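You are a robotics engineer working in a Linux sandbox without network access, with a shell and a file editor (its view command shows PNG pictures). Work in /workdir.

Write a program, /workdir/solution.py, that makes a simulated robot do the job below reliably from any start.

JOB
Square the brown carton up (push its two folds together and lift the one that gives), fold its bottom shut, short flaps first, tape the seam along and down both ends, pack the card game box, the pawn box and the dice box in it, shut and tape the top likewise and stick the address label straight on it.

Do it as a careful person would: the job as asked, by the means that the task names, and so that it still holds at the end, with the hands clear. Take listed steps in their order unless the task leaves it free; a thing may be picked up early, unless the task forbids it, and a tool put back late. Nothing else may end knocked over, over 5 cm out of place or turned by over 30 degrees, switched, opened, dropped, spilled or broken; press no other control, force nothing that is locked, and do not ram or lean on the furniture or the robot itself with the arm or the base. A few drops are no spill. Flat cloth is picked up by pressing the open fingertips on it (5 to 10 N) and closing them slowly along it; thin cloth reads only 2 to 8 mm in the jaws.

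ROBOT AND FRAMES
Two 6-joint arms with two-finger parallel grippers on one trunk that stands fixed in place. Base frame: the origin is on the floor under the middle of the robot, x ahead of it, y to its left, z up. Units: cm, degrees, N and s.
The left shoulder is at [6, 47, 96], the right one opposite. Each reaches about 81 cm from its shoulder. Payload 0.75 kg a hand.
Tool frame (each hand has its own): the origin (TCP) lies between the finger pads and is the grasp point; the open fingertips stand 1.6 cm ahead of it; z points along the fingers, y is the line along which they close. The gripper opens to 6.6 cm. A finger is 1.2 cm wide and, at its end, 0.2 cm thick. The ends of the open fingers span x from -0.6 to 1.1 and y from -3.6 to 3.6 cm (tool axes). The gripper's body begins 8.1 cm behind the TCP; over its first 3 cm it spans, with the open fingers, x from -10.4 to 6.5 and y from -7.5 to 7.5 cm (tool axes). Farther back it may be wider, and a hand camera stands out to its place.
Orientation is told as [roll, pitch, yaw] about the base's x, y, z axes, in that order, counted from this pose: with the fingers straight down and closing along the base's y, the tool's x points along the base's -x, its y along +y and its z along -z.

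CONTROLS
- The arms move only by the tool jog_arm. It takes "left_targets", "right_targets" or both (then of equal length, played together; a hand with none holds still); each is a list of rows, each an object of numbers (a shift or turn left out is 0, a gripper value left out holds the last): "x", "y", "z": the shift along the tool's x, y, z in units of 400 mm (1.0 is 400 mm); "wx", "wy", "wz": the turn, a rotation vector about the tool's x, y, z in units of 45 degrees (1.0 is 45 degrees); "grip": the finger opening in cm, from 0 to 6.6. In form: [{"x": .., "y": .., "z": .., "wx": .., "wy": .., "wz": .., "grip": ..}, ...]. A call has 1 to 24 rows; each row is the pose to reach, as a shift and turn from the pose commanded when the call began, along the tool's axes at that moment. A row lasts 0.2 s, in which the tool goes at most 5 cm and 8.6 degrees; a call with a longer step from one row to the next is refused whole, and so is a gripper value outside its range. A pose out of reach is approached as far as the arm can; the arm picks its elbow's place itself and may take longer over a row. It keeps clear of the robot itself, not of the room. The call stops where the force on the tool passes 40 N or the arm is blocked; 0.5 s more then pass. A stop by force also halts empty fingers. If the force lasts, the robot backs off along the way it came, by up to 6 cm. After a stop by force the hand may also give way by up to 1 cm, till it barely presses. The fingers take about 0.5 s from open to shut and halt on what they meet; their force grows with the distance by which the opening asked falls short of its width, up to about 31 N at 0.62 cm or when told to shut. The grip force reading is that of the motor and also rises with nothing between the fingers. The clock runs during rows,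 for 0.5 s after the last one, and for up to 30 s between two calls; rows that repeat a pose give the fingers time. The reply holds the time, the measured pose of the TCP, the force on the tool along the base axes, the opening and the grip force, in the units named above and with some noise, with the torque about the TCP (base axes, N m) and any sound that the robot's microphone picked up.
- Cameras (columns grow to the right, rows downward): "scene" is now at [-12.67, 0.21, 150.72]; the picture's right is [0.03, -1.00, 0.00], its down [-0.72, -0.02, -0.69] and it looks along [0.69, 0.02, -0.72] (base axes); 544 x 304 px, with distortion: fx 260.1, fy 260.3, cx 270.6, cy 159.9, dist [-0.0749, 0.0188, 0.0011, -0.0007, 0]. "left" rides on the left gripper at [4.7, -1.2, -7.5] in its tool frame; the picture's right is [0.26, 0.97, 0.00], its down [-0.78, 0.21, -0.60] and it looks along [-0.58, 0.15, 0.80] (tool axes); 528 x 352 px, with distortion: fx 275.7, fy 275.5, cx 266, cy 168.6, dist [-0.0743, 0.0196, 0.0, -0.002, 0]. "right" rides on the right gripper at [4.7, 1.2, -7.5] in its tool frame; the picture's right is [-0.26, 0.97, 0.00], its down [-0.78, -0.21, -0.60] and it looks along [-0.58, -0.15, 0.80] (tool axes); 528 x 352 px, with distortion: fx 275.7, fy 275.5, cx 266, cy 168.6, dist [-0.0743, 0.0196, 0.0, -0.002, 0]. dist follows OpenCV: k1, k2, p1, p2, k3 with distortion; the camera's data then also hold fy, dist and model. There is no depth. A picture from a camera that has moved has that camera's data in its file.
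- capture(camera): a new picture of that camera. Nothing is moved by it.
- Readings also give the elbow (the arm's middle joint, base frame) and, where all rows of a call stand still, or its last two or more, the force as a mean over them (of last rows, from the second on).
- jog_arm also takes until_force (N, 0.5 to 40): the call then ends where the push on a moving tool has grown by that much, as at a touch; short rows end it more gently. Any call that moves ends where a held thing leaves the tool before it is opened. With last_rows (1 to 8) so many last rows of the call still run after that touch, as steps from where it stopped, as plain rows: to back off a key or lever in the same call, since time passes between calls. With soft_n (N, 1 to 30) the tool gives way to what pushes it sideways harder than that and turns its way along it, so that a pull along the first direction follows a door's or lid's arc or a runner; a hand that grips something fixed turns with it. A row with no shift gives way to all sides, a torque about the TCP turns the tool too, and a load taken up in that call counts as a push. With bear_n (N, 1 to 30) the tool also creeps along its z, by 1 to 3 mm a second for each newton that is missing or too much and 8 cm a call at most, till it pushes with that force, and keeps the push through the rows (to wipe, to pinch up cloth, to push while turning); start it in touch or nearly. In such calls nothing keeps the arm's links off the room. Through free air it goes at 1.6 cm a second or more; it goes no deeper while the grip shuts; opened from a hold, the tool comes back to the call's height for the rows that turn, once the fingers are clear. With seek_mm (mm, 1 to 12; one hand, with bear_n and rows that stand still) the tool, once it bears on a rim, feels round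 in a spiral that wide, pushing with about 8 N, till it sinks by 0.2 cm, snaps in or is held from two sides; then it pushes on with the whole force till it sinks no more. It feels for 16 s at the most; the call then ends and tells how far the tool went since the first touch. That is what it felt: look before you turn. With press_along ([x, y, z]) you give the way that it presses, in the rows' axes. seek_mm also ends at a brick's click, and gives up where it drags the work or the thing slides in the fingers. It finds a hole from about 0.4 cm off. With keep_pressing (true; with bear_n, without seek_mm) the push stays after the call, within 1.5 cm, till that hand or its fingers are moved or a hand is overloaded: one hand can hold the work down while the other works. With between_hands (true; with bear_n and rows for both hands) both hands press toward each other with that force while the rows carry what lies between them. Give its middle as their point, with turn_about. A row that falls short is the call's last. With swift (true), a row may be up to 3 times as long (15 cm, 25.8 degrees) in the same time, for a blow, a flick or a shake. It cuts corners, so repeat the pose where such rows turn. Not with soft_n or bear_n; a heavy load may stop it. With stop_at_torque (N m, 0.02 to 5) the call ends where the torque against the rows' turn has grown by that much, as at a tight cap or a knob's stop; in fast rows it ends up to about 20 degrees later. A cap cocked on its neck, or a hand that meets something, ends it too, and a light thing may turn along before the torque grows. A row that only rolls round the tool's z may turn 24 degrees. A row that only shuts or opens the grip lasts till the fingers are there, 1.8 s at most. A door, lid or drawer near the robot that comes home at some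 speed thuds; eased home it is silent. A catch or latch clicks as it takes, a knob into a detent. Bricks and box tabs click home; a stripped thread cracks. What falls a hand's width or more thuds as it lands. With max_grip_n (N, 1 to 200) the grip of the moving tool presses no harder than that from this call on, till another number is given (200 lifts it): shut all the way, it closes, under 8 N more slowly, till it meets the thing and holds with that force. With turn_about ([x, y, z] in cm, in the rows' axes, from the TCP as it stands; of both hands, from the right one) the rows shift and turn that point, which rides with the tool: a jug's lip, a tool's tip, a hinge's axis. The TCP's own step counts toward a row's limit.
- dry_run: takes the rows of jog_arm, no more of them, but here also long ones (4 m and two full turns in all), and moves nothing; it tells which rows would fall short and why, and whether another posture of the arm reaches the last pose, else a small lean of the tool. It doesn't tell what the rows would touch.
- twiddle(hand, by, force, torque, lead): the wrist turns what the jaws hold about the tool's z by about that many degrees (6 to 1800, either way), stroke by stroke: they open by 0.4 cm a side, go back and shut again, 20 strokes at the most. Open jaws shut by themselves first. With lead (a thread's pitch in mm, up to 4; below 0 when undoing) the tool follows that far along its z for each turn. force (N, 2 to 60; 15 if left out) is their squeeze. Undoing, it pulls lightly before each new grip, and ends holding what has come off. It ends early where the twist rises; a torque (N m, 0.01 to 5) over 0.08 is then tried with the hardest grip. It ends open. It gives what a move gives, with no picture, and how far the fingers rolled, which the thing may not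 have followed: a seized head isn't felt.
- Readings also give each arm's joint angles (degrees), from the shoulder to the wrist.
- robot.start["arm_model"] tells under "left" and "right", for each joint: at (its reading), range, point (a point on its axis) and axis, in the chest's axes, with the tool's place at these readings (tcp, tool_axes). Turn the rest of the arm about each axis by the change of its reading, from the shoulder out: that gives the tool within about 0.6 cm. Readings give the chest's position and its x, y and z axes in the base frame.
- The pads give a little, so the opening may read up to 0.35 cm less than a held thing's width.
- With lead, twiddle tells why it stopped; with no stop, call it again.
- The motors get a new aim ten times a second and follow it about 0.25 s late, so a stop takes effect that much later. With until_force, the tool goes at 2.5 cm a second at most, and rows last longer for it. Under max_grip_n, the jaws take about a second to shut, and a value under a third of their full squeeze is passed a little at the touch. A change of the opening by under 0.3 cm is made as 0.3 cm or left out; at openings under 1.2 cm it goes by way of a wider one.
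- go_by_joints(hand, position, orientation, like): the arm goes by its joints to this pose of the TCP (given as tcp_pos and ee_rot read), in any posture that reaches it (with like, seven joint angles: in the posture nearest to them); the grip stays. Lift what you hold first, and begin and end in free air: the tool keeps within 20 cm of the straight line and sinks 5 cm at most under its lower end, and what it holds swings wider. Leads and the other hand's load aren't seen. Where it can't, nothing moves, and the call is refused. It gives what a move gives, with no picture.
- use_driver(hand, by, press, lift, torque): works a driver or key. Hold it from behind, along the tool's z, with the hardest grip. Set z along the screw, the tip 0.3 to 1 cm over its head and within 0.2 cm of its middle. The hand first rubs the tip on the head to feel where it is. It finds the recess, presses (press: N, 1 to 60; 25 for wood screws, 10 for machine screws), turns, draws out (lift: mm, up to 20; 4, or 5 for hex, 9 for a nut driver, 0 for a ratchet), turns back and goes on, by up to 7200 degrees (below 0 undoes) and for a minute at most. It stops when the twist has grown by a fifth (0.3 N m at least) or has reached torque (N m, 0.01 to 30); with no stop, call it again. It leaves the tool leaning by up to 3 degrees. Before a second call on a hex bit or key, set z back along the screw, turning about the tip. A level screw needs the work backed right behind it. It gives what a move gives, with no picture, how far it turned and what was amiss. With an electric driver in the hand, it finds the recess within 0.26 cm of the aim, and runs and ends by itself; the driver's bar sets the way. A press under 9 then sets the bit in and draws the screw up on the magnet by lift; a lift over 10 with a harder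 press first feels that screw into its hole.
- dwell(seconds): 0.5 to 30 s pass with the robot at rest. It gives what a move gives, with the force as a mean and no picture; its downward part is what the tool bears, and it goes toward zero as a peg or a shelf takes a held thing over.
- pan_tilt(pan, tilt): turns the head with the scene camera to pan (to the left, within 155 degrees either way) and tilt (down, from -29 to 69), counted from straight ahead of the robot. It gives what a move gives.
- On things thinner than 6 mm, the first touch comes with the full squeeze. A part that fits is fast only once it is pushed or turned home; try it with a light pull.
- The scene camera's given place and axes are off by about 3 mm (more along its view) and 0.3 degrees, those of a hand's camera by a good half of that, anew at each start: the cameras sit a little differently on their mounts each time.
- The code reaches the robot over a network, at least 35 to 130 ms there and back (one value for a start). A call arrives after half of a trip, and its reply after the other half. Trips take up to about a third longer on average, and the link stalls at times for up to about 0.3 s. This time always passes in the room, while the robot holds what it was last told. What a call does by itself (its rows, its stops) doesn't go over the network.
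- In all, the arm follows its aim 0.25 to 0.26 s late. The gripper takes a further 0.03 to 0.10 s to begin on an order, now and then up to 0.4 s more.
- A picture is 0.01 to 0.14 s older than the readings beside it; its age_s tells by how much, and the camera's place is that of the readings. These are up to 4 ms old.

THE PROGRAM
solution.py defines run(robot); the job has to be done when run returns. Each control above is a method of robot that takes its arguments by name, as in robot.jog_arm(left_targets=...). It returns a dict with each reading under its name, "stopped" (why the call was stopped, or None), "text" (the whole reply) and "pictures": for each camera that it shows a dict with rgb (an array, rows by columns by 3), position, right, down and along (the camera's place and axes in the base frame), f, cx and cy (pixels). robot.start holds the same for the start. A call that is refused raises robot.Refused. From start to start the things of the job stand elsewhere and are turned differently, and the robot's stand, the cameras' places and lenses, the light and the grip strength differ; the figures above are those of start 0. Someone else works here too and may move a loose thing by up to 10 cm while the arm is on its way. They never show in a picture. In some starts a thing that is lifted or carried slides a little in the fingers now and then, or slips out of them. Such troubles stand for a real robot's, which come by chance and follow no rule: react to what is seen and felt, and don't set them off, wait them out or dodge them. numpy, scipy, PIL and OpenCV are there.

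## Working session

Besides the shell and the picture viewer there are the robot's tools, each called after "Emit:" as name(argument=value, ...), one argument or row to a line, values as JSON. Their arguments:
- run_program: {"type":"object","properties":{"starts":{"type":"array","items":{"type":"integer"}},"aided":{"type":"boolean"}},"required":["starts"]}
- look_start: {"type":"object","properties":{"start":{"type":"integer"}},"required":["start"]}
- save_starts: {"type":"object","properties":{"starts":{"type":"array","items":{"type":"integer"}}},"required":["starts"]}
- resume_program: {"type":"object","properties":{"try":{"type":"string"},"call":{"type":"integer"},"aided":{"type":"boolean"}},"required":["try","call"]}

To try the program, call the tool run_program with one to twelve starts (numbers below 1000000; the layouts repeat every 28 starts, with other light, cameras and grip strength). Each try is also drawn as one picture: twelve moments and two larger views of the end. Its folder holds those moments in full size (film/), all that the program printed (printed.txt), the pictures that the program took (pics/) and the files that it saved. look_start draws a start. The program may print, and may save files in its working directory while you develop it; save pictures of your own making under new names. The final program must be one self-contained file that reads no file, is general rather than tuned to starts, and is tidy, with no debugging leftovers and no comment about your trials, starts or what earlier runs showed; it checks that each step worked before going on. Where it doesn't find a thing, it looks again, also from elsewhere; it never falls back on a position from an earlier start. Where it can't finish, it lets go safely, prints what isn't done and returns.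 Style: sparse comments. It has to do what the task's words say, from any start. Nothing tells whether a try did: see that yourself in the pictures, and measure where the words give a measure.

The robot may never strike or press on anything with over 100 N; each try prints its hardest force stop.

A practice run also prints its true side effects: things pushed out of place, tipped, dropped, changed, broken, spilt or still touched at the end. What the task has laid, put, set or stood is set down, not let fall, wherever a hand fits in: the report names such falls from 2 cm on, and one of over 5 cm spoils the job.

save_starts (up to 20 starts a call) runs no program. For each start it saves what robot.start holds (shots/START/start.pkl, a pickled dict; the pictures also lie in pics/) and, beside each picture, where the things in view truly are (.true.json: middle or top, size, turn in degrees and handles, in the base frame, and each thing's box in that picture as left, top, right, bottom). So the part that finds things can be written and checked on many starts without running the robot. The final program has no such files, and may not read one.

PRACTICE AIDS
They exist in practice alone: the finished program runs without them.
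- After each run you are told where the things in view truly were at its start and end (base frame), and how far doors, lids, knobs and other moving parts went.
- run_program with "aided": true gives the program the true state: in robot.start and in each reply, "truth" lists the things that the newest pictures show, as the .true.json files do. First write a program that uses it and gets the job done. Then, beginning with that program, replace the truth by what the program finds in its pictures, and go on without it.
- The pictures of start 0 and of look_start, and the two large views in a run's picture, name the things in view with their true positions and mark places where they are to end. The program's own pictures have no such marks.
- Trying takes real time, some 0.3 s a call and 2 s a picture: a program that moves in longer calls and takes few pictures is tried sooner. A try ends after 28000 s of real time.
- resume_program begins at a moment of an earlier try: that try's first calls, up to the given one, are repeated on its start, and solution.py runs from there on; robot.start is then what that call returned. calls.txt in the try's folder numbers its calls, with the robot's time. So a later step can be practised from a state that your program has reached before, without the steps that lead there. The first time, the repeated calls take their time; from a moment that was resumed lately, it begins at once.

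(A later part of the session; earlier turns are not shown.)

```bash
cd /workdir && ./lg 083_start45 | cut -c1-220 | tail -70
```

```text
Run 057: fingertip ENDS are frictionless on walls (squeeze does not lift). Call 220 = bottom taped, gun back, hands free. Trying V-block corner grip with pad edges.
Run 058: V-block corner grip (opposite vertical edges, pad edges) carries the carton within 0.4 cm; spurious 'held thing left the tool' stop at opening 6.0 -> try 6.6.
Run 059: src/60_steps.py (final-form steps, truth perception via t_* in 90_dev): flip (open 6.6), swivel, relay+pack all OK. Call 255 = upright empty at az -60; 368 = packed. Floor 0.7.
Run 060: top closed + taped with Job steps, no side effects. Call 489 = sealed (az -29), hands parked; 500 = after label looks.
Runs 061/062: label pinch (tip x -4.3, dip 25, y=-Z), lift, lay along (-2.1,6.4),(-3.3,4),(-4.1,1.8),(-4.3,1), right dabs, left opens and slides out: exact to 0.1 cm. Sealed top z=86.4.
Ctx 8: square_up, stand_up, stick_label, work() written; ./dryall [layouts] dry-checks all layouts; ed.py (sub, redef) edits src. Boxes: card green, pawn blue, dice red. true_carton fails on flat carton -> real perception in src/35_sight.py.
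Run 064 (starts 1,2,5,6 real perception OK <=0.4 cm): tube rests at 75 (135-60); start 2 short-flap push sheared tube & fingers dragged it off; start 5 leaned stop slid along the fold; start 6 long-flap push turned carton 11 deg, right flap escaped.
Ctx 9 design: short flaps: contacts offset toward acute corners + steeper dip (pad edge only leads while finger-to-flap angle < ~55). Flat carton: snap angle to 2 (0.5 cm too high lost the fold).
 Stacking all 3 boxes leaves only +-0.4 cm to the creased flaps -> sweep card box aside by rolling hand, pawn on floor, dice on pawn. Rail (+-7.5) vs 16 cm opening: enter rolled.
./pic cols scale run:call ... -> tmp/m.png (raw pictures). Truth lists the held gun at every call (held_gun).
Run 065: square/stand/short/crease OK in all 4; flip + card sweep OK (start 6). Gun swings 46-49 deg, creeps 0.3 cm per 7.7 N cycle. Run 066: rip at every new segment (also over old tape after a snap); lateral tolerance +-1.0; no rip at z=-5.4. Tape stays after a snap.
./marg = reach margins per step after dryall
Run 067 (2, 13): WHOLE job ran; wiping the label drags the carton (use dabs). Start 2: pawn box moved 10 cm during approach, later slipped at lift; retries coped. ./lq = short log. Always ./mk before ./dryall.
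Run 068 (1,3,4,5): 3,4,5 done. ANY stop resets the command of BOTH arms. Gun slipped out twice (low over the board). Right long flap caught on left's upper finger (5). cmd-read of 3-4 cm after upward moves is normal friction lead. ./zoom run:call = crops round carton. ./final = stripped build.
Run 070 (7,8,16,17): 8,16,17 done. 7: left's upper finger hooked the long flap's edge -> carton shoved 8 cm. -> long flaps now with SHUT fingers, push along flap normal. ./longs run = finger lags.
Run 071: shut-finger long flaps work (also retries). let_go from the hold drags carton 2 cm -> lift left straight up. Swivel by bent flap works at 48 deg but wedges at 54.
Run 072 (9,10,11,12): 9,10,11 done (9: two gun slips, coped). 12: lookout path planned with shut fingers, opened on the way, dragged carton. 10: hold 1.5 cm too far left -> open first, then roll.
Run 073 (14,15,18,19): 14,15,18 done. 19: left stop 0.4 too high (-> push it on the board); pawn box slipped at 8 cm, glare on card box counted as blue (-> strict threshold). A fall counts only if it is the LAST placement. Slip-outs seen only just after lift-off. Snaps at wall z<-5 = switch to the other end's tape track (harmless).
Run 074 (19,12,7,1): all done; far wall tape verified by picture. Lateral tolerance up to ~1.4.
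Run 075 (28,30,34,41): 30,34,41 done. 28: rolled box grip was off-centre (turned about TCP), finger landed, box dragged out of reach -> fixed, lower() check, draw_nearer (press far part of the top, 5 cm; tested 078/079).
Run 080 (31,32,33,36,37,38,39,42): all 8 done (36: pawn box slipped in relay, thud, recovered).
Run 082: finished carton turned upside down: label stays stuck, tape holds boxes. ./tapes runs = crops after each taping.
runs/083_start45
[18] see tape gun q0.90 err [0.1 -0.1] 0 
[18] see label q1.00 err [-0.1 0] 0 
[18] see card game box q0.99 err [-0.2 0] 0 
[18] see pawn box q0.95 err [0.1 0.2] 2 
[18] see dice box q0.98 err [-0.3 0.1] 3 
[19] see [44.4 -16.9 76.9] yaw 95.1 z [1 0.09 0] th 4.6 [0 0 0 0] q1.00 
[19] shift 8.08 lean (0, 0)
[22] see [44.2 -16.8 77.1] yaw 94.7 z [1 0.08 0] th 5.7 [0 0 0 0] q0.98 err [-0.6 -0.2] -0.8 th+4 [0 0 0 0]
[26] l tip [40.5 2.7 76.3] miss [-0.5 0.1 1.1 0.4 0.1 0.1] F [-5.2 19.1 4.1] w 0.0
[26] r tip [43.3 -32.3 78.6] miss [0.8 0.4 -0.6 -0 0.4 -0.1] F [1.7 -14.4 -3.8] w 6.6
[27] C [45.3 -16.2 77.6] yaw 93.6 z [1 0.06 -0.01] th 4.6 [0 -0 0 0]
[28] l tip [40.4 2.6 76.3] miss [-0.3 -0.1 0.5 0.3 -0 0] F [-2.7 16.9 -1] w 0.0
[28] r tip [43.4 -31.9 80.6] miss [1 0.1 -0.9 0.2 0.3 -0] F [1.5 -13.9 -2] w 6.6
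[29] C [45.3 -16.1 78.6] yaw 93.9 z [1 0.07 -0.01] th 15.8 [0 -0 0 0]
[43] see [45.2 -18.8 84.1] yaw 95.5 z [1 0.1 0] th 76.7 [0 0 0 0] q0.99 err [-0.1 -0] 0.5 th+1 [0 0 0 -0]
[45] see [45.2 -18.8 84.1] yaw 95.4 z [1 0.09 0] th 76.7 [0 0 0 0] q0.99 err [-0.1 -0.1] 0.4 th+1 [0 0 0 -0]
[47] r tip [34.8 -21.4 91.9] miss [-0.7 0.1 0.2 -0.1 -0 -0.2] F [-1.5 -2.2 4] w 0.23
[54] scores [np.float64(4215.0), np.float64(3221.0)]
[54] see [42 -13 89] yaw -60.1 th 101.8 [0 0 0 0] q0.98 err [-0.3 -0.2] 0.3 th+2 [0 0 -1 -0]
[57] see [42 -13 89] yaw -60.1 th 101.8 [0 0 0 0] q0.98 err [-0.3 -0.2] 0.2 th+2 [0 0 -1 -0]
[61] C [42.6 -13.6 89] yaw -60.4 th 94.8 [30 10 -2 0]
[63] see [42.2 -13.6 89] yaw -59.3 th 97.2 [35 35 0 0] q0.86 err [-0.4 -0.1] 1.1 th+3 [-8 8 2 -0]
[67] STOPPED jog_arm stopped in row 4 (left hand): the force on the tool passed its limit at 43 N (the readings are from after the stop); the commanded pose is now the measured one
[67] PRINT stopped in row 4 (left hand): the force on the tool passed its limit at 43 N (the readings are from after the stop); the commanded pose is now the measured one; trying again
[67] at fold_short_flaps drive play
[74] scores [np.float64(3793.0), np.float64(3769.0), np.float64(3751.0), np.float64(3818.0), np.float64(3798.0)]
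[74] see [44.8 -18 89] yaw -58.4 th 91.4 [57 18 0 0] q0.99 err [-0.1 -0.2] 0.6 th+2 [-0 3 -0 -0]
[76] see [44.8 -18 89] yaw -58.8 th 91.6 [57 18 0 0] q0.98 err [-0.1 -0.2] 0.3 th+2 [-0 3 -0 -0]
[78] r tip [37.7 -22.3 99.3] miss [-0.1 0 0 -0.1 0 -0.2] F [0.9 0.1 2.8] w 0.23
[84] see [42.9 -14.2 89] yaw -59.4 th 92.2 [57 18 0 0] q0.99 err [-0.1 -0.1] 1.3 th+2 [-0 3 -0 -0]
[87] see [42.9 -14.3 89] yaw -58.8 th 92.4 [57 18 0 0] q0.98 err [-0.1 -0.2] 1.9 th+2 [-0 3 -0 -0]
[91] C [44.3 -16.4 89] yaw -60.5 th 90.9 [57 16 0 0]
[93] see [44.9 -17.7 89] yaw -58.4 th 92.5 [57 35 0 0] q0.89 err [-0.1 -0.1] 1.7 th+2 [-0 18 -0 -0]
[93] PRINT the carton has moved; trying again
[93] at fold_short_flaps watch_carton
[98] scores [np.float64(3697.0), np.float64(3645.0), np.float64(3626.0), np.float64(3693.0), np.float64(3671.0)]
[98] see [46 -19.5 89] yaw -58.8 th 93.0 [57 21 0 0] q0.99 err [-0.1 -0.3] 0.9 th+2 [-0 6 -0 -0]
[100] see [45.9 -19.6 89] yaw -59.3 th 92.3 [57 21 0 0] q0.99 err [-0.1 -0.3] 0.5 th+1 [-0 6 -0 -0]
[102] r tip [38.9 -23.7 99.3] miss [-0.4 0.1 0.3 -0.1 0.1 -0.2] F [2 1.3 2.1] w 0.23
[108] see [42.6 -14 89] yaw -59.4 th 93.5 [57 21 0 0] q0.99 err [-0.2 -0.1] 1.1 th+2 [-0 6 -0 -0]
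[111] see [42.6 -14 89] yaw -59.4 th 93.5 [57 21 0 0] q0.98 err [-0.2 -0] 1.0 th+2 [-0 6 -0 -0]
[115] C [44.1 -16.2 89] yaw -60.0 th 91.7 [57 16 0 0]
[117] see [44.5 -17.6 89] yaw -58.1 th 94.7 [57 35 0 0] q0.88 err [-0.2 -0.2] 1.3 th+3 [-0 18 -0 -0]
[117] PRINT the carton has moved; trying again
[117] at fold_short_flaps watch_carton
[123] scores [np.float64(3666.0), np.float64(3613.0), np.float64(3591.0), np.float64(3660.0), np.float64(3639.0)]
[123] see [45.7 -19.4 89] yaw -58.2 th 93.3 [57 21 0 0] q0.99 err [-0 -0.2] 1.0 th+1 [-0 6 -0 -0]
[125] see [45.8 -19.3 89] yaw -58.0 th 93.2 [57 21 0 0] q0.99 err [-0 -0.2] 1.2 th+1 [-0 6 -0 -0]
[127] r tip [38.8 -23.7 99.2] miss [-0.3 0 -0 0 -0 -0.2] F [-1.7 -0.6 1.6] w 0.23
[133] see [42.5 -14 89] yaw -60.2 th 93.4 [57 21 0 0] q0.99 err [0 -0.1] 0.1 th+1 [-0 6 -0 1]
[136] see [42.2 -14 89] yaw -58.6 th 94.0 [57 21 0 0] q0.98 err [-0.2 -0.1] 1.7 th+2 [-0 6 -0 1]
[140] C [43.8 -16.5 89] yaw -60.0 th 92.5 [57 16 0 -1]
[142] see [44.1 -18 89] yaw -58.1 th 94.6 [57 35 0 0] q0.89 err [-0.3 -0.1] 1.7 th+2 [-0 18 -0 1]
[142] Traceback (most recent call last):
@run @experiment @close_end @insist @fold_short_flaps @watch_carton <run_path>.Failed: the carton has moved
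[142] real time 705.14
```

```bash
cd /workdir && wc -l src/*.py && cat src/40_carton.py
```

```text
   203 src/10_geom.py
   439 src/20_arm.py
    93 src/30_board.py
   104 src/35_sight.py
    74 src/40_carton.py
   121 src/45_tape.py
   266 src/50_station.py
   700 src/60_steps.py
   188 src/90_dev.py
  2188 total


LONG, WIDE, HIGH, FLAP, CARD = 22.0, 16.0, 10.0, 8.0, 0.4
FAR_END, NEAR_END, LEFT_SIDE, RIGHT_SIDE = range(4)
ENDS, LONG_SIDES = (FAR_END, NEAR_END), (LEFT_SIDE, RIGHT_SIDE)
LYING = np.array([[0.0, 0, 1], [1, 0, 0], [0, 1, 0]])


class Carton:
    """Its frame lies in the middle of the tube: x along the seam, z toward the end that is worked on."""

    def __init__(self, pose, angle=90.0, flaps=(0, 0, 0, 0), sealed=False):
        self.pose, self.angle, self.flaps, self.sealed = pose, angle, vec(*flaps), sealed

    @classmethod
    def lying(cls, base, angle):
        """Lying on a long wall; the base frame is under the middle of that wall, with x along the tube."""
        return cls(base @ Pose((0, -WIDE / 2 * cosd(angle), CARD + WIDE / 2 * sind(angle)), LYING), angle)

    @classmethod
    def standing(cls, x, y, yaw, angle, flaps=(0, 0, 0, 0), sealed=False):
        return cls(flat_pose(x, y, yaw, TABLE + HIGH / 2 + 0.05 + (CARD / 2 if sealed else FLAP)), angle, flaps, sealed)

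    @property
    def upright(self):
        return self.pose.R[2, 2] > 0.7

    @property
    def base(self):
        return self.pose @ Carton.lying(Pose(), self.angle).pose.inv()

    @property
    def rim(self):
        return self.pose @ Pose(Z * HIGH / 2)

    def other_end(self):
        return Carton(self.pose @ Pose(R=turn(180 * X)), 180 - self.angle)

    def variants(self, sides):
        """The same carton with each of these flaps upright or sprung halfway back."""
        for angles in itertools.product((0, 55), repeat=len(sides)) if sides else ():
            other = Carton(self.pose, self.angle, self.flaps, self.sealed)
            other.flaps[list(sides)] = angles
            yield other

    def wall(self, side):
        """Middle of the wall's inner face, half its length, its direction and its outward normal."""
        slant, sign = vec(-cosd(self.angle), sind(self.angle), 0), 1 - 2 * (side % 2)
        if side >= LEFT_SIDE:
            return sign * slant * WIDE / 2, LONG / 2, X, sign * Y
        return sign * X * LONG / 2, WIDE / 2, slant, sign * np.cross(slant, Z)

    def flap(self, side, angle, end=1):
        """Middle of the flap's hinge, the way to its free edge and its outward normal."""
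        middle, _, _, normal = self.wall(side)
        hinge = middle + normal * CARD / 2 + end * Z * (HIGH / 2 + (0.04 if side >= LEFT_SIDE else -0.3))
        return hinge, end * Z * cosd(angle) - normal * sind(angle), normal * cosd(angle) + end * Z * sind(angle)

    def shape(self):
        faces, weights = [], []
        for side, angle in enumerate(self.flaps):
            (_, half, along, normal), (hinge, way, _) = self.wall(side), self.flap(side, angle)
            span, corner = along * (2 * half + CARD), hinge - along * (half + CARD / 2)
            foot = -Z * (hinge[2] + HIGH / 2 + (CARD / 2 if self.sealed else FLAP))
            covered = side < LEFT_SIDE and min(self.flaps[2:]) > 70
            faces += [parallelogram(corner + normal * CARD / 4, span, foot), parallelogram(corner, span, way * FLAP)]
            weights += [(min(abs(angle) / 30, 1), 0.5, 1, 0.5),
                        vec(0, 0.6, side < LEFT_SIDE or angle < 84, 0.6) * (not covered)]
        return self.pose @ np.array(faces), np.array(weights)

    def block(self):
        x, y = LONG / 2 + CARD + WIDE / 2 * abs(cosd(self.angle)), CARD + WIDE / 2 * sind(self.angle)
        below, above = CARD if self.sealed else FLAP, max(CARD, FLAP * cosd(self.flaps).max())
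        return Block(self.pose, (-x, -y, -HIGH / 2 - below), (x, y, HIGH / 2 + above))
```

```bash
cd /workdir && sed -n 1,330p src/60_steps.py
```

```text
# For each box: how high over the board it is let go in the carton, and how far the hand is rolled there.
STOWAGE = {'card game box': (1.3, 9), 'pawn box': (1.3, -9), 'dice box': (4.2, -9)}
LABEL_PLACE = Pose((0, 4.0, CARD / 2))


def gap(angle):
    """The fingers' opening on a flap at this angle; it narrows to keep clear of the flap opposite."""
    return np.interp(angle, (45, 75), (2.6, 1.3))


def lever(angle):
    """How far from its hinge a flap at this angle is pushed."""
    return np.interp(angle, (45, 90), (6.0, 5.2))


def pinch(x, z):
    """The hand that holds the label's free end, in the frame of the label as it lies flat."""
    return tip((x, 0, z), aim(heading(0, 25), -Z))


PEEL = [pinch(-4.4, 1.1), pinch(-4.2, 2), pinch(-3.4, 4.2), pinch(-2.2, 6.6), pinch(-2.2, 12)]
OVER_LABEL = [tip((x, 0, z), pointing(0, 90)) for x, z in ((3.5, 6), (5, 0), (-5, 0))]


class Job(Station):
    def insist(self, step, sides=(), tries=4):
        """Does a step; where it fails, clears the hands, looks anew and does it again."""
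        for attempt in range(tries):
            try:
                if attempt:
                    self.let_go()
                    self.maybe += tuple(self.carton.variants(sides))
                    self.see_carton(sides)
                return step()
            except (Failed, self.robot.Refused) as trouble:
                if attempt == tries - 1:
                    raise
                print(f'{trouble}; trying again')
                TROUBLE(self) #dev

    def closed_in(self, way):
        """How much nearer to each other the hands have come than they were sent, along this way from left to right."""
        return sum(arm.side * (arm.pose.p - arm.goal.p) @ way for arm in self.arms)

    def square_up(self, forces):
        """Pushes the folds together, lifts the right one and bends it on past square, against the spring-back."""
        left, right = self.arms
        start, first, force = self.carton.base, self.carton.angle if self.carton.angle > 7 else 2, next(forces)
        across = start.R @ Y
        shift = min(max(start.p[1] + 17, 6), (self.board.inv() @ start.p)[1] + 9)

        def base(angle):
            return start.shifted(-across * np.interp(angle, (45, 60, 75, 88), (0, min(shift, 7), min(shift, 12), shift)))

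        def stop(angle, lean, off=0.0, up=0.0):
            tilt = np.interp(angle, (15, 45, 60, 75, 88), (22, 28, 35, 40, 44))
            axes = turn(Z * lean[0]) @ turn(-Y * lean[1]) @ aim(heading(-90, 90 - tilt), X)
            touch = vec(-2.5, LONG / 2 + 0.3 + off, 1.1 * sind(tilt) + angle / 90 + up)
            return base(angle) @ tip(touch, axes, (-0.55, 0, 1.6))

        def lift(angle, off=0.0, up=0.0):
            tilt = np.interp(angle, (30, 70, 100, 150), (3.5, 10, 10, 4))
            touch = vec(-2.5, 6.5 - LONG / 2 - WIDE * cosd(angle) - off, 2 * CARD + WIDE * sind(angle) + up)
            return base(angle) @ tip(touch, from_rpy((tilt, 0, 0)), (0, 3.3, 1.6))

        def press(angle, squeeze, up=0.0):
            self.drive({left: [stop(min(angle, 88), lean)], right: [lift(angle, up=up)]}, speed=2 + angle / 20,
                       push={left: -squeeze * across - 3.5 * Z * (angle < 20), right: squeeze * across})
            if angle in (8, 15): S(left, right); TC(self) #dev
            if self.closed_in(-across) > 2.2:
                raise Failed('the fold slipped off the fingers')

        def stops(lean):
            return [stop(0, lean, -3, 6), stop(0, lean, 1.6, 1), *(stop(angle, lean) for angle in (0, 45, 60, 75, 88)),
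                    stop(88, lean, 4, 1), stop(88, lean, 5, 7)]

        lean = min(itertools.product((0, 15, 30), range(0, 31, 5)),
                   key=lambda lean: sum(lean) / 4 + self.effort(left, stops(lean), 'carton', *BOXES))
        P('shift', shift, 'lean', lean) #dev
        self.reach(right, lift(first, 1, 7), [lift(angle) for angle in (first, 45, 90, 135)], grip=6.6)
        self.reach(left, stop(0, lean, -3, 6), stops(lean), grip=0)
        self.watch_carton()
        self.drive({left: [stop(0, lean, -3, 1.1), stop(0, lean, 1.6, 1.1), stop(0, lean, 1.2, 0.3)],
                    right: [lift(first, 1, 3), lift(first, 1, 1), lift(first, 0.8, -0.15)]}, speed=5)
        self.move(left, stop(0, lean, 0.9), speed=2, push={left: -3.5 * Z})
        press(first, force, up=-0.15)
        for angle, squeeze in ((8, force), (15, force), (30, 9), (45, 7), (60, 5), (75, 4), (88, 4)):
            if angle > first:
                press(angle, squeeze)
        self.expect(Carton.lying(base(88), 100))
        self.drive({left: [stop(88, lean, 4, 1)], right: [lift(100, up=0.4)]}, speed=5, push={right: 2 * across - 8 * Z})
        self.move(left, stop(88, lean, 5, 7))
        self.park(left)
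        self.move(right, *(lift(angle, up=0.6) for angle in (110, 120, 128, 136)), speed=6,
                  push={right: 1.5 * across - 6 * Z})
        self.take(self.robot.dwell(seconds=8))
        self.move(right, *(lift(angle, up=0.6) for angle in (120, 105, 95)), speed=8)
        self.move(right, *(lift(angle, up=0.8) for angle in (85, 75)), lift(70, 1, 5), speed=3)
        self.expect(Carton.lying(base(88), 80))
        if self.see_carton().angle < 66:
            raise Failed('the carton has sprung back')

    def stand_up(self, spot):
        """Stands the lying tube on its far end, by the upper long flap of the near one."""
        if self.carton.upright:
            return
        arm, was = self.right, self.carton.other_end()
        goal = Carton.standing(*spot.p[:2], spot.yaw, was.angle)
        hinge, along, normal = was.flap(RIGHT_SIDE, 0)

        def carried(part, up, nearer):
            tilt = min(90, 126 * part)
            x, y, _ = was.pose.p + (goal.pose.p - was.pose.p) * min(1, 2 * part) - X * nearer * sind(180 * part)
            axes = turn(Z * (spot.yaw - was.pose.yaw) * part) @ was.pose.R @ turn(X * tilt)
            return Pose((x, y, TABLE + (HIGH / 2 + FLAP) * sind(tilt) + (WIDE / 2 + CARD) * cosd(tilt) + up), axes)

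        def way(slant, nearer):
            grip = tip(hinge + along * 5.5 + X * sind(slant), aim(X * sind(slant) - along * cosd(slant), -normal))
            stages = (0, 2.5), *((k / 7, 6) for k in range(1, 7)), (1, 2), (1, 0)
            return [*(was.pose @ grip.shifted(along * back) for back in (7, 0)),
                    *(carried(part, up, nearer) @ grip for part, up in stages)]

        poses = arm.easiest(way(slant, nearer) for slant in (10, 20, 0) for nearer in (0, 4, 8))
        self.reach(arm, poses[0], poses[1:], grip=4)
        self.watch_carton()
        self.move(arm, poses[1], speed=6)
        self.seize(arm, 'carton', 0.1, 0.7)
        self.expect(goal, self.carton)
        arm.load = (0.08, 10 * Z)
        self.move(arm, *poses[2:-1], speed=8)
        arm.load = (0.0, np.zeros(3))
        self.move(arm, poses[-1], speed=3)
        self.release(arm, 4)
        self.move(arm, poses[-1].shifted(5 * Z), speed=8)
        if not self.see_carton().upright:
            raise Failed('the carton has not stayed up')

    def swivel(self, spot, slack=1):
        """Brings the standing carton to the spot and turns it, by a long flap that doesn't lean away from the arm."""
        arm = self.right

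        def hand(pose, back=0.0, up=0.0):
            side = RIGHT_SIDE if was.flaps[RIGHT_SIDE] < 20 else LEFT_SIDE
            hinge, along, _ = was.flap(side, min(was.flaps[side], 46))
            return pose @ tip(vec(0, *hinge[1:]) + along * (5.5 + back) + up * Z, aim(-along, Y))

        for _ in range(4):
            was = self.carton
            goal = Carton.standing(*spot.p[:2], spot.yaw, was.angle, was.flaps, was.sealed)
            miss = goal.pose.minus(was.pose)
            if abs(miss[2]) < 5 * slack and np.linalg.norm(miss[3:]) < 1 + slack:
                return
            way = [hand(was.pose.toward(goal.pose, t), up=1.5) for t in np.linspace(0, 1, 7)]
            way = arm.either_way([hand(was.pose, 5), hand(was.pose), *way, hand(goal.pose), hand(goal.pose, 5)])
            opening = 4 if min(was.flaps[2:]) < 35 else 3
            self.reach(arm, way[0], way[1:], grip=opening)
            self.watch_carton()
            self.move(arm, way[1], speed=8)
            self.seize(arm, 'carton', 0.1, 0.7)
            self.expect(goal, *([was] if abs(miss[2]) > 45 else []))
            self.move(arm, *way[2:-2], speed=8)
            self.move(arm, way[-2], speed=3)
            self.release(arm, opening)
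            self.move(arm, way[-1], speed=8)
            self.see_carton()
        raise Failed('the carton could not be turned')

    def fold_short_flaps(self):
        """Both at once and with the pads' edges, a little toward the sharp corners, which also squares the tube."""
        self.swivel(self.spot(-60))
        carton = self.carton

        def hand(arm, angle, off=0.0, up=0.0):
            side, squared = NEAR_END if arm is self.left else FAR_END, np.interp(angle, (0, 30), (carton.angle, 90))
            hinge, along, normal = Carton(Pose(), squared).flap(side, angle)
            _, _, slant, outward = Carton(Pose(), squared).wall(side)
            dip = np.interp(angle, (0, 20, 35, 50, 70, 90, 130), (55, 70, 73, 67, 57, 55, 63))
            dip = min(dip, 65) if arm is self.left else dip
            touch = hinge + along * lever(angle) + normal * (CARD / 2 + off) + up * Z
            touch += slant * arm.side * np.clip(0.075 * (90 - carton.angle), -1.3, 1.3)
            return carton.pose @ tip(touch, aim(-outward * cosd(dip) - Z * sind(dip), Z), (0, -gap(angle) / 2, 1.6))

        for arm in (self.right, self.left):
            self.reach(arm, hand(arm, 0, 3, 3), [hand(arm, angle) for angle in (0, 20, 35, 60, 90, 118)], grip=gap(0))
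        self.watch_carton()
        self.drive({arm: [hand(arm, 0, 1)] for arm in self.arms}, speed=8)
        for angle, inward, down in ((8, 1.5, 0), (20, 3, 0.5), (35, 4, 2), (50, 3.5, 3), (70, 2, 4), (90, 0, 5), (118, -1, 5)):
            self.drive({arm: [hand(arm, angle)] for arm in self.arms}, speed=4, grip=gap(angle), firm=True,
                       push={arm: carton.pose.R @ vec(arm.side * inward, 0, -down) for arm in self.arms})
            if angle in (20,): TC(self) #dev
            if angle == 35:
                self.carton = Carton(carton.pose, 90, np.maximum(carton.flaps, (35, 35, 0, 0)), carton.sealed)
                if abs(self.watch_carton(slack=3).angle - 90) > 25:
                    raise Failed('the carton is giving way sideways')
        self.drive({arm: [hand(arm, 90), hand(arm, 70), hand(arm, 70, 3, 3)] for arm in self.arms}, speed=6)
        self.carton.flaps[:2] = 60
        if min(self.see_carton(ENDS).flaps[:2]) < 35:
            raise Failed('a short flap is still up')

    def crease(self, side):
        """Squeezes a short flap against its wall until it stays below the rim."""
        self.swivel(self.spot(-60), 2.2)
        arm, carton = self.right, self.carton
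        middle, _, slant, normal = carton.wall(side)

        def hand(up):
            return carton.rim @ tip(middle - 1.7 * normal + 2 * slant + up * Z, pointing(180 - carton.angle, 76))

        self.reach(arm, hand(9.5), [hand(-4.1)], grip=6.6)
        self.watch_carton()
        self.move(arm, hand(-4.1), speed=7)
        self.grip(arm, 2.0)
        self.take(self.robot.dwell(seconds=10))
        P('crease', arm.opening, arm.squeeze) #dev
        if arm.squeeze < 0.8:
            raise Failed('the fingers missed a short flap')
        self.grip(arm, 6.6)
        self.move(arm, hand(9.5), speed=10)
        carton.flaps[side] = 94
        self.see_carton()

    def fold_long_flaps(self):
        """Folds both at once with the shut fingers; the left hand then holds them down."""
        self.swivel(self.spot(-32), 1 if max(self.carton.flaps[2:]) < 20 else 3.5)
        sides, rest = dict(zip(self.arms, LONG_SIDES)), dict(zip(self.arms, self.carton.flaps[2:]))

        def hand(arm, angle, off=0.0, up=0.0):
            hinge, along, normal = self.carton.flap(sides[arm], max(angle, rest[arm] - 15))
            hinge[0] = -1.5 - arm.side * np.interp(angle, (50, 90), (0, 2))
            touch = hinge + along * lever(angle) + normal * (CARD + off) + up * Z
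            return self.carton.pose @ tip(touch, aim(heading(-50, 45) if arm is self.left else heading(90, 48), Y))

        def push(arm, angle):
            force = np.interp(angle - rest[arm], (0, 8, 20, 35, 90), (0, 2.2, 4.5, 5.6, 6.5))
            return -force * self.carton.pose.R @ self.carton.flap(sides[arm], angle)[2]

        for arm in (self.right, self.left):
            self.reach(arm, hand(arm, 0, 3, 4), [hand(arm, angle) for angle in (0, 35, 70, 90)], grip=0)
        self.watch_carton()
        self.drive({arm: [hand(arm, 0, 2.5, 1), hand(arm, 0, 1)] for arm in self.arms}, speed=8)
        for angle in (8, 20, 35, 50, 70, 90):
            self.drive({arm: [hand(arm, angle)] for arm in self.arms}, speed=4, firm=True,
                       push={arm: push(arm, angle) for arm in self.arms})
            self.carton.flaps[2:] = np.maximum(self.carton.flaps[2:], angle)
            if angle == 35 and max(rest.values()) < 35:
                self.carton = self.watch_carton(LONG_SIDES, slack=4)
                if min(self.carton.flaps[2:]) < 15:
                    raise Jammed('a long flap is stuck against a short one')
        self.carton = self.watch_carton(slack=3)
        # One finger stays on the left flap while the other comes down on the right one.
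        for axes, force in ((aim(heading(-50, 45), Y), 6.5), (pointing(-45, 45), 12)):
            self.hold(self.carton.rim @ tip((-3, 2.6, 0.2), axes, (0.55, 3.3, 1.6)), force, grip=6.6)
        self.move(self.right, self.right.goal.shifted(self.carton.pose.R @ vec(0, -4, 5)), speed=8)
        S(self.left) #dev
        if (self.see_carton(LONG_SIDES, [self.right]).flaps[2:] < (40, 64)).any():
            raise Failed('a long flap has sprung up')
        self.carton.flaps[2:] = 90

    def hold(self, pose, force=12, **options):
        self.move(self.left, pose, speed=5, push={self.left: -force * Z}, **options)

    def tidy_gun(self):
        """Where the gun has got out of its place, draws it back there with its nose trailing."""
        arm = self.right

        def way():
            gun = self.things['tape gun'].pose
            grips = [gun_grip(0) @ Pose(R=turn(Z * roll)) for roll in (0, 180)]
            grips = [grip.turned(Y * lean, grip @ (1.6 * Z)) for grip in grips for lean in (0, -25, 25)]
            guns = [gun.shifted(8 * Z), gun, *(gun.toward(self.gun_home, t).shifted(Z) for t in np.linspace(0, 1, 5)),
                    self.gun_home, self.gun_home.shifted(8 * Z)]
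            return min(([pose @ grip for pose in guns] for grip in grips),
                       key=lambda poses: self.effort(arm, poses, 'tape gun') + 60 * poses[0].R[2, 2])

        self.find('tape gun', [arm])
        away = self.gun_home.inv() @ self.things['tape gun'].pose
        if abs(away.yaw) < 14 and np.linalg.norm(away @ GUN_PIVOT - GUN_PIVOT) < 3.5:
            return
        poses = way()
        self.lookout(arm, poses[1].p, poses)
        self.confirm(arm, 'tape gun')
        poses = way()
        self.reach(arm, poses[0], poses[1:], grip=5.5)
        self.lower(arm, 'tape gun', poses[1])
        self.seize(arm, 'tape gun', 1.7, 3.2, 12)
        self.move(arm, *poses[2:-1], speed=6)
        self.release(arm, 5.5)
        self.note('tape gun', self.gun_home)
        self.move(arm, poses[-1], speed=8)
        self.find('tape gun', [arm])

    def take_gun(self):
        """Grips the handle lightly, lets the gun swing down in the fingers and then holds it fast."""
        arm = self.right

        def way(twist, nearer):
            gun = self.things['tape gun'].pose
            askew, eased = gun.turned(Z * twist, gun @ GUN_PIVOT), gun.turned(Z * twist) @ Pose(-nearer * X)
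            poses = [tipped(askew, 0), tipped(askew, 3)] + [tipped(eased, angle) for angle in np.linspace(5, GUN_TILT, 6)]
            return [poses[0].shifted(8 * Z), *poses, poses[-1].shifted(6 * Z - 2 * X)]

        def easiest():
            """At the end of the wrist's roll or of the arm's reach, the gun is first turned or drawn nearer a little."""
            best = min(itertools.product(range(-12, 13, 4), range(0, 10, 3)),
                       key=lambda easing: arm.best_track(way(*easing))[1] + 2 * abs(easing[0]) + easing[1])
            P('gun', best) #dev
            return way(*best)

        self.tidy_gun()
        poses = easiest()
        self.reach(arm, poses[0], poses[1:], grip=6.6)
        self.gun_taken = self.confirm(arm, 'tape gun')
        self.gun_way = easiest()
        self.reach(arm, self.gun_way[0], self.gun_way[1:])
        self.move(arm, self.gun_way[1].shifted(4.5 * Z), speed=8, grip=5.5)
        self.settle(arm)
        self.confirm(arm, 'tape gun', close=True)
        self.lower(arm, 'tape gun', self.gun_way[1])
        self.seize(arm, 'tape gun', 1.7, 3.2, 12)
        del self.things['tape gun']
        arm.load = (0.2, GUN_GRIP.inv() @ vec(-15, 4.5, 0))
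        self.move(arm, *self.gun_way[2:-1], speed=6)
        self.grip(arm, 0)
        arm.load, arm.cargo = (0.35, GUN_GRIP.inv() @ vec(-12, 4.5, 0)), GUN_GRIP.inv() @ GUN_OUTLINE
        self.move(arm, self.gun_way[-1], speed=8)
        aside = np.r_[-14, arm.goal_joints[1:]]
        self.way_back = [np.r_[aside[:5], -65], aside, arm.goal_joints]
        self.glide(arm, aside, self.way_back[0])
```

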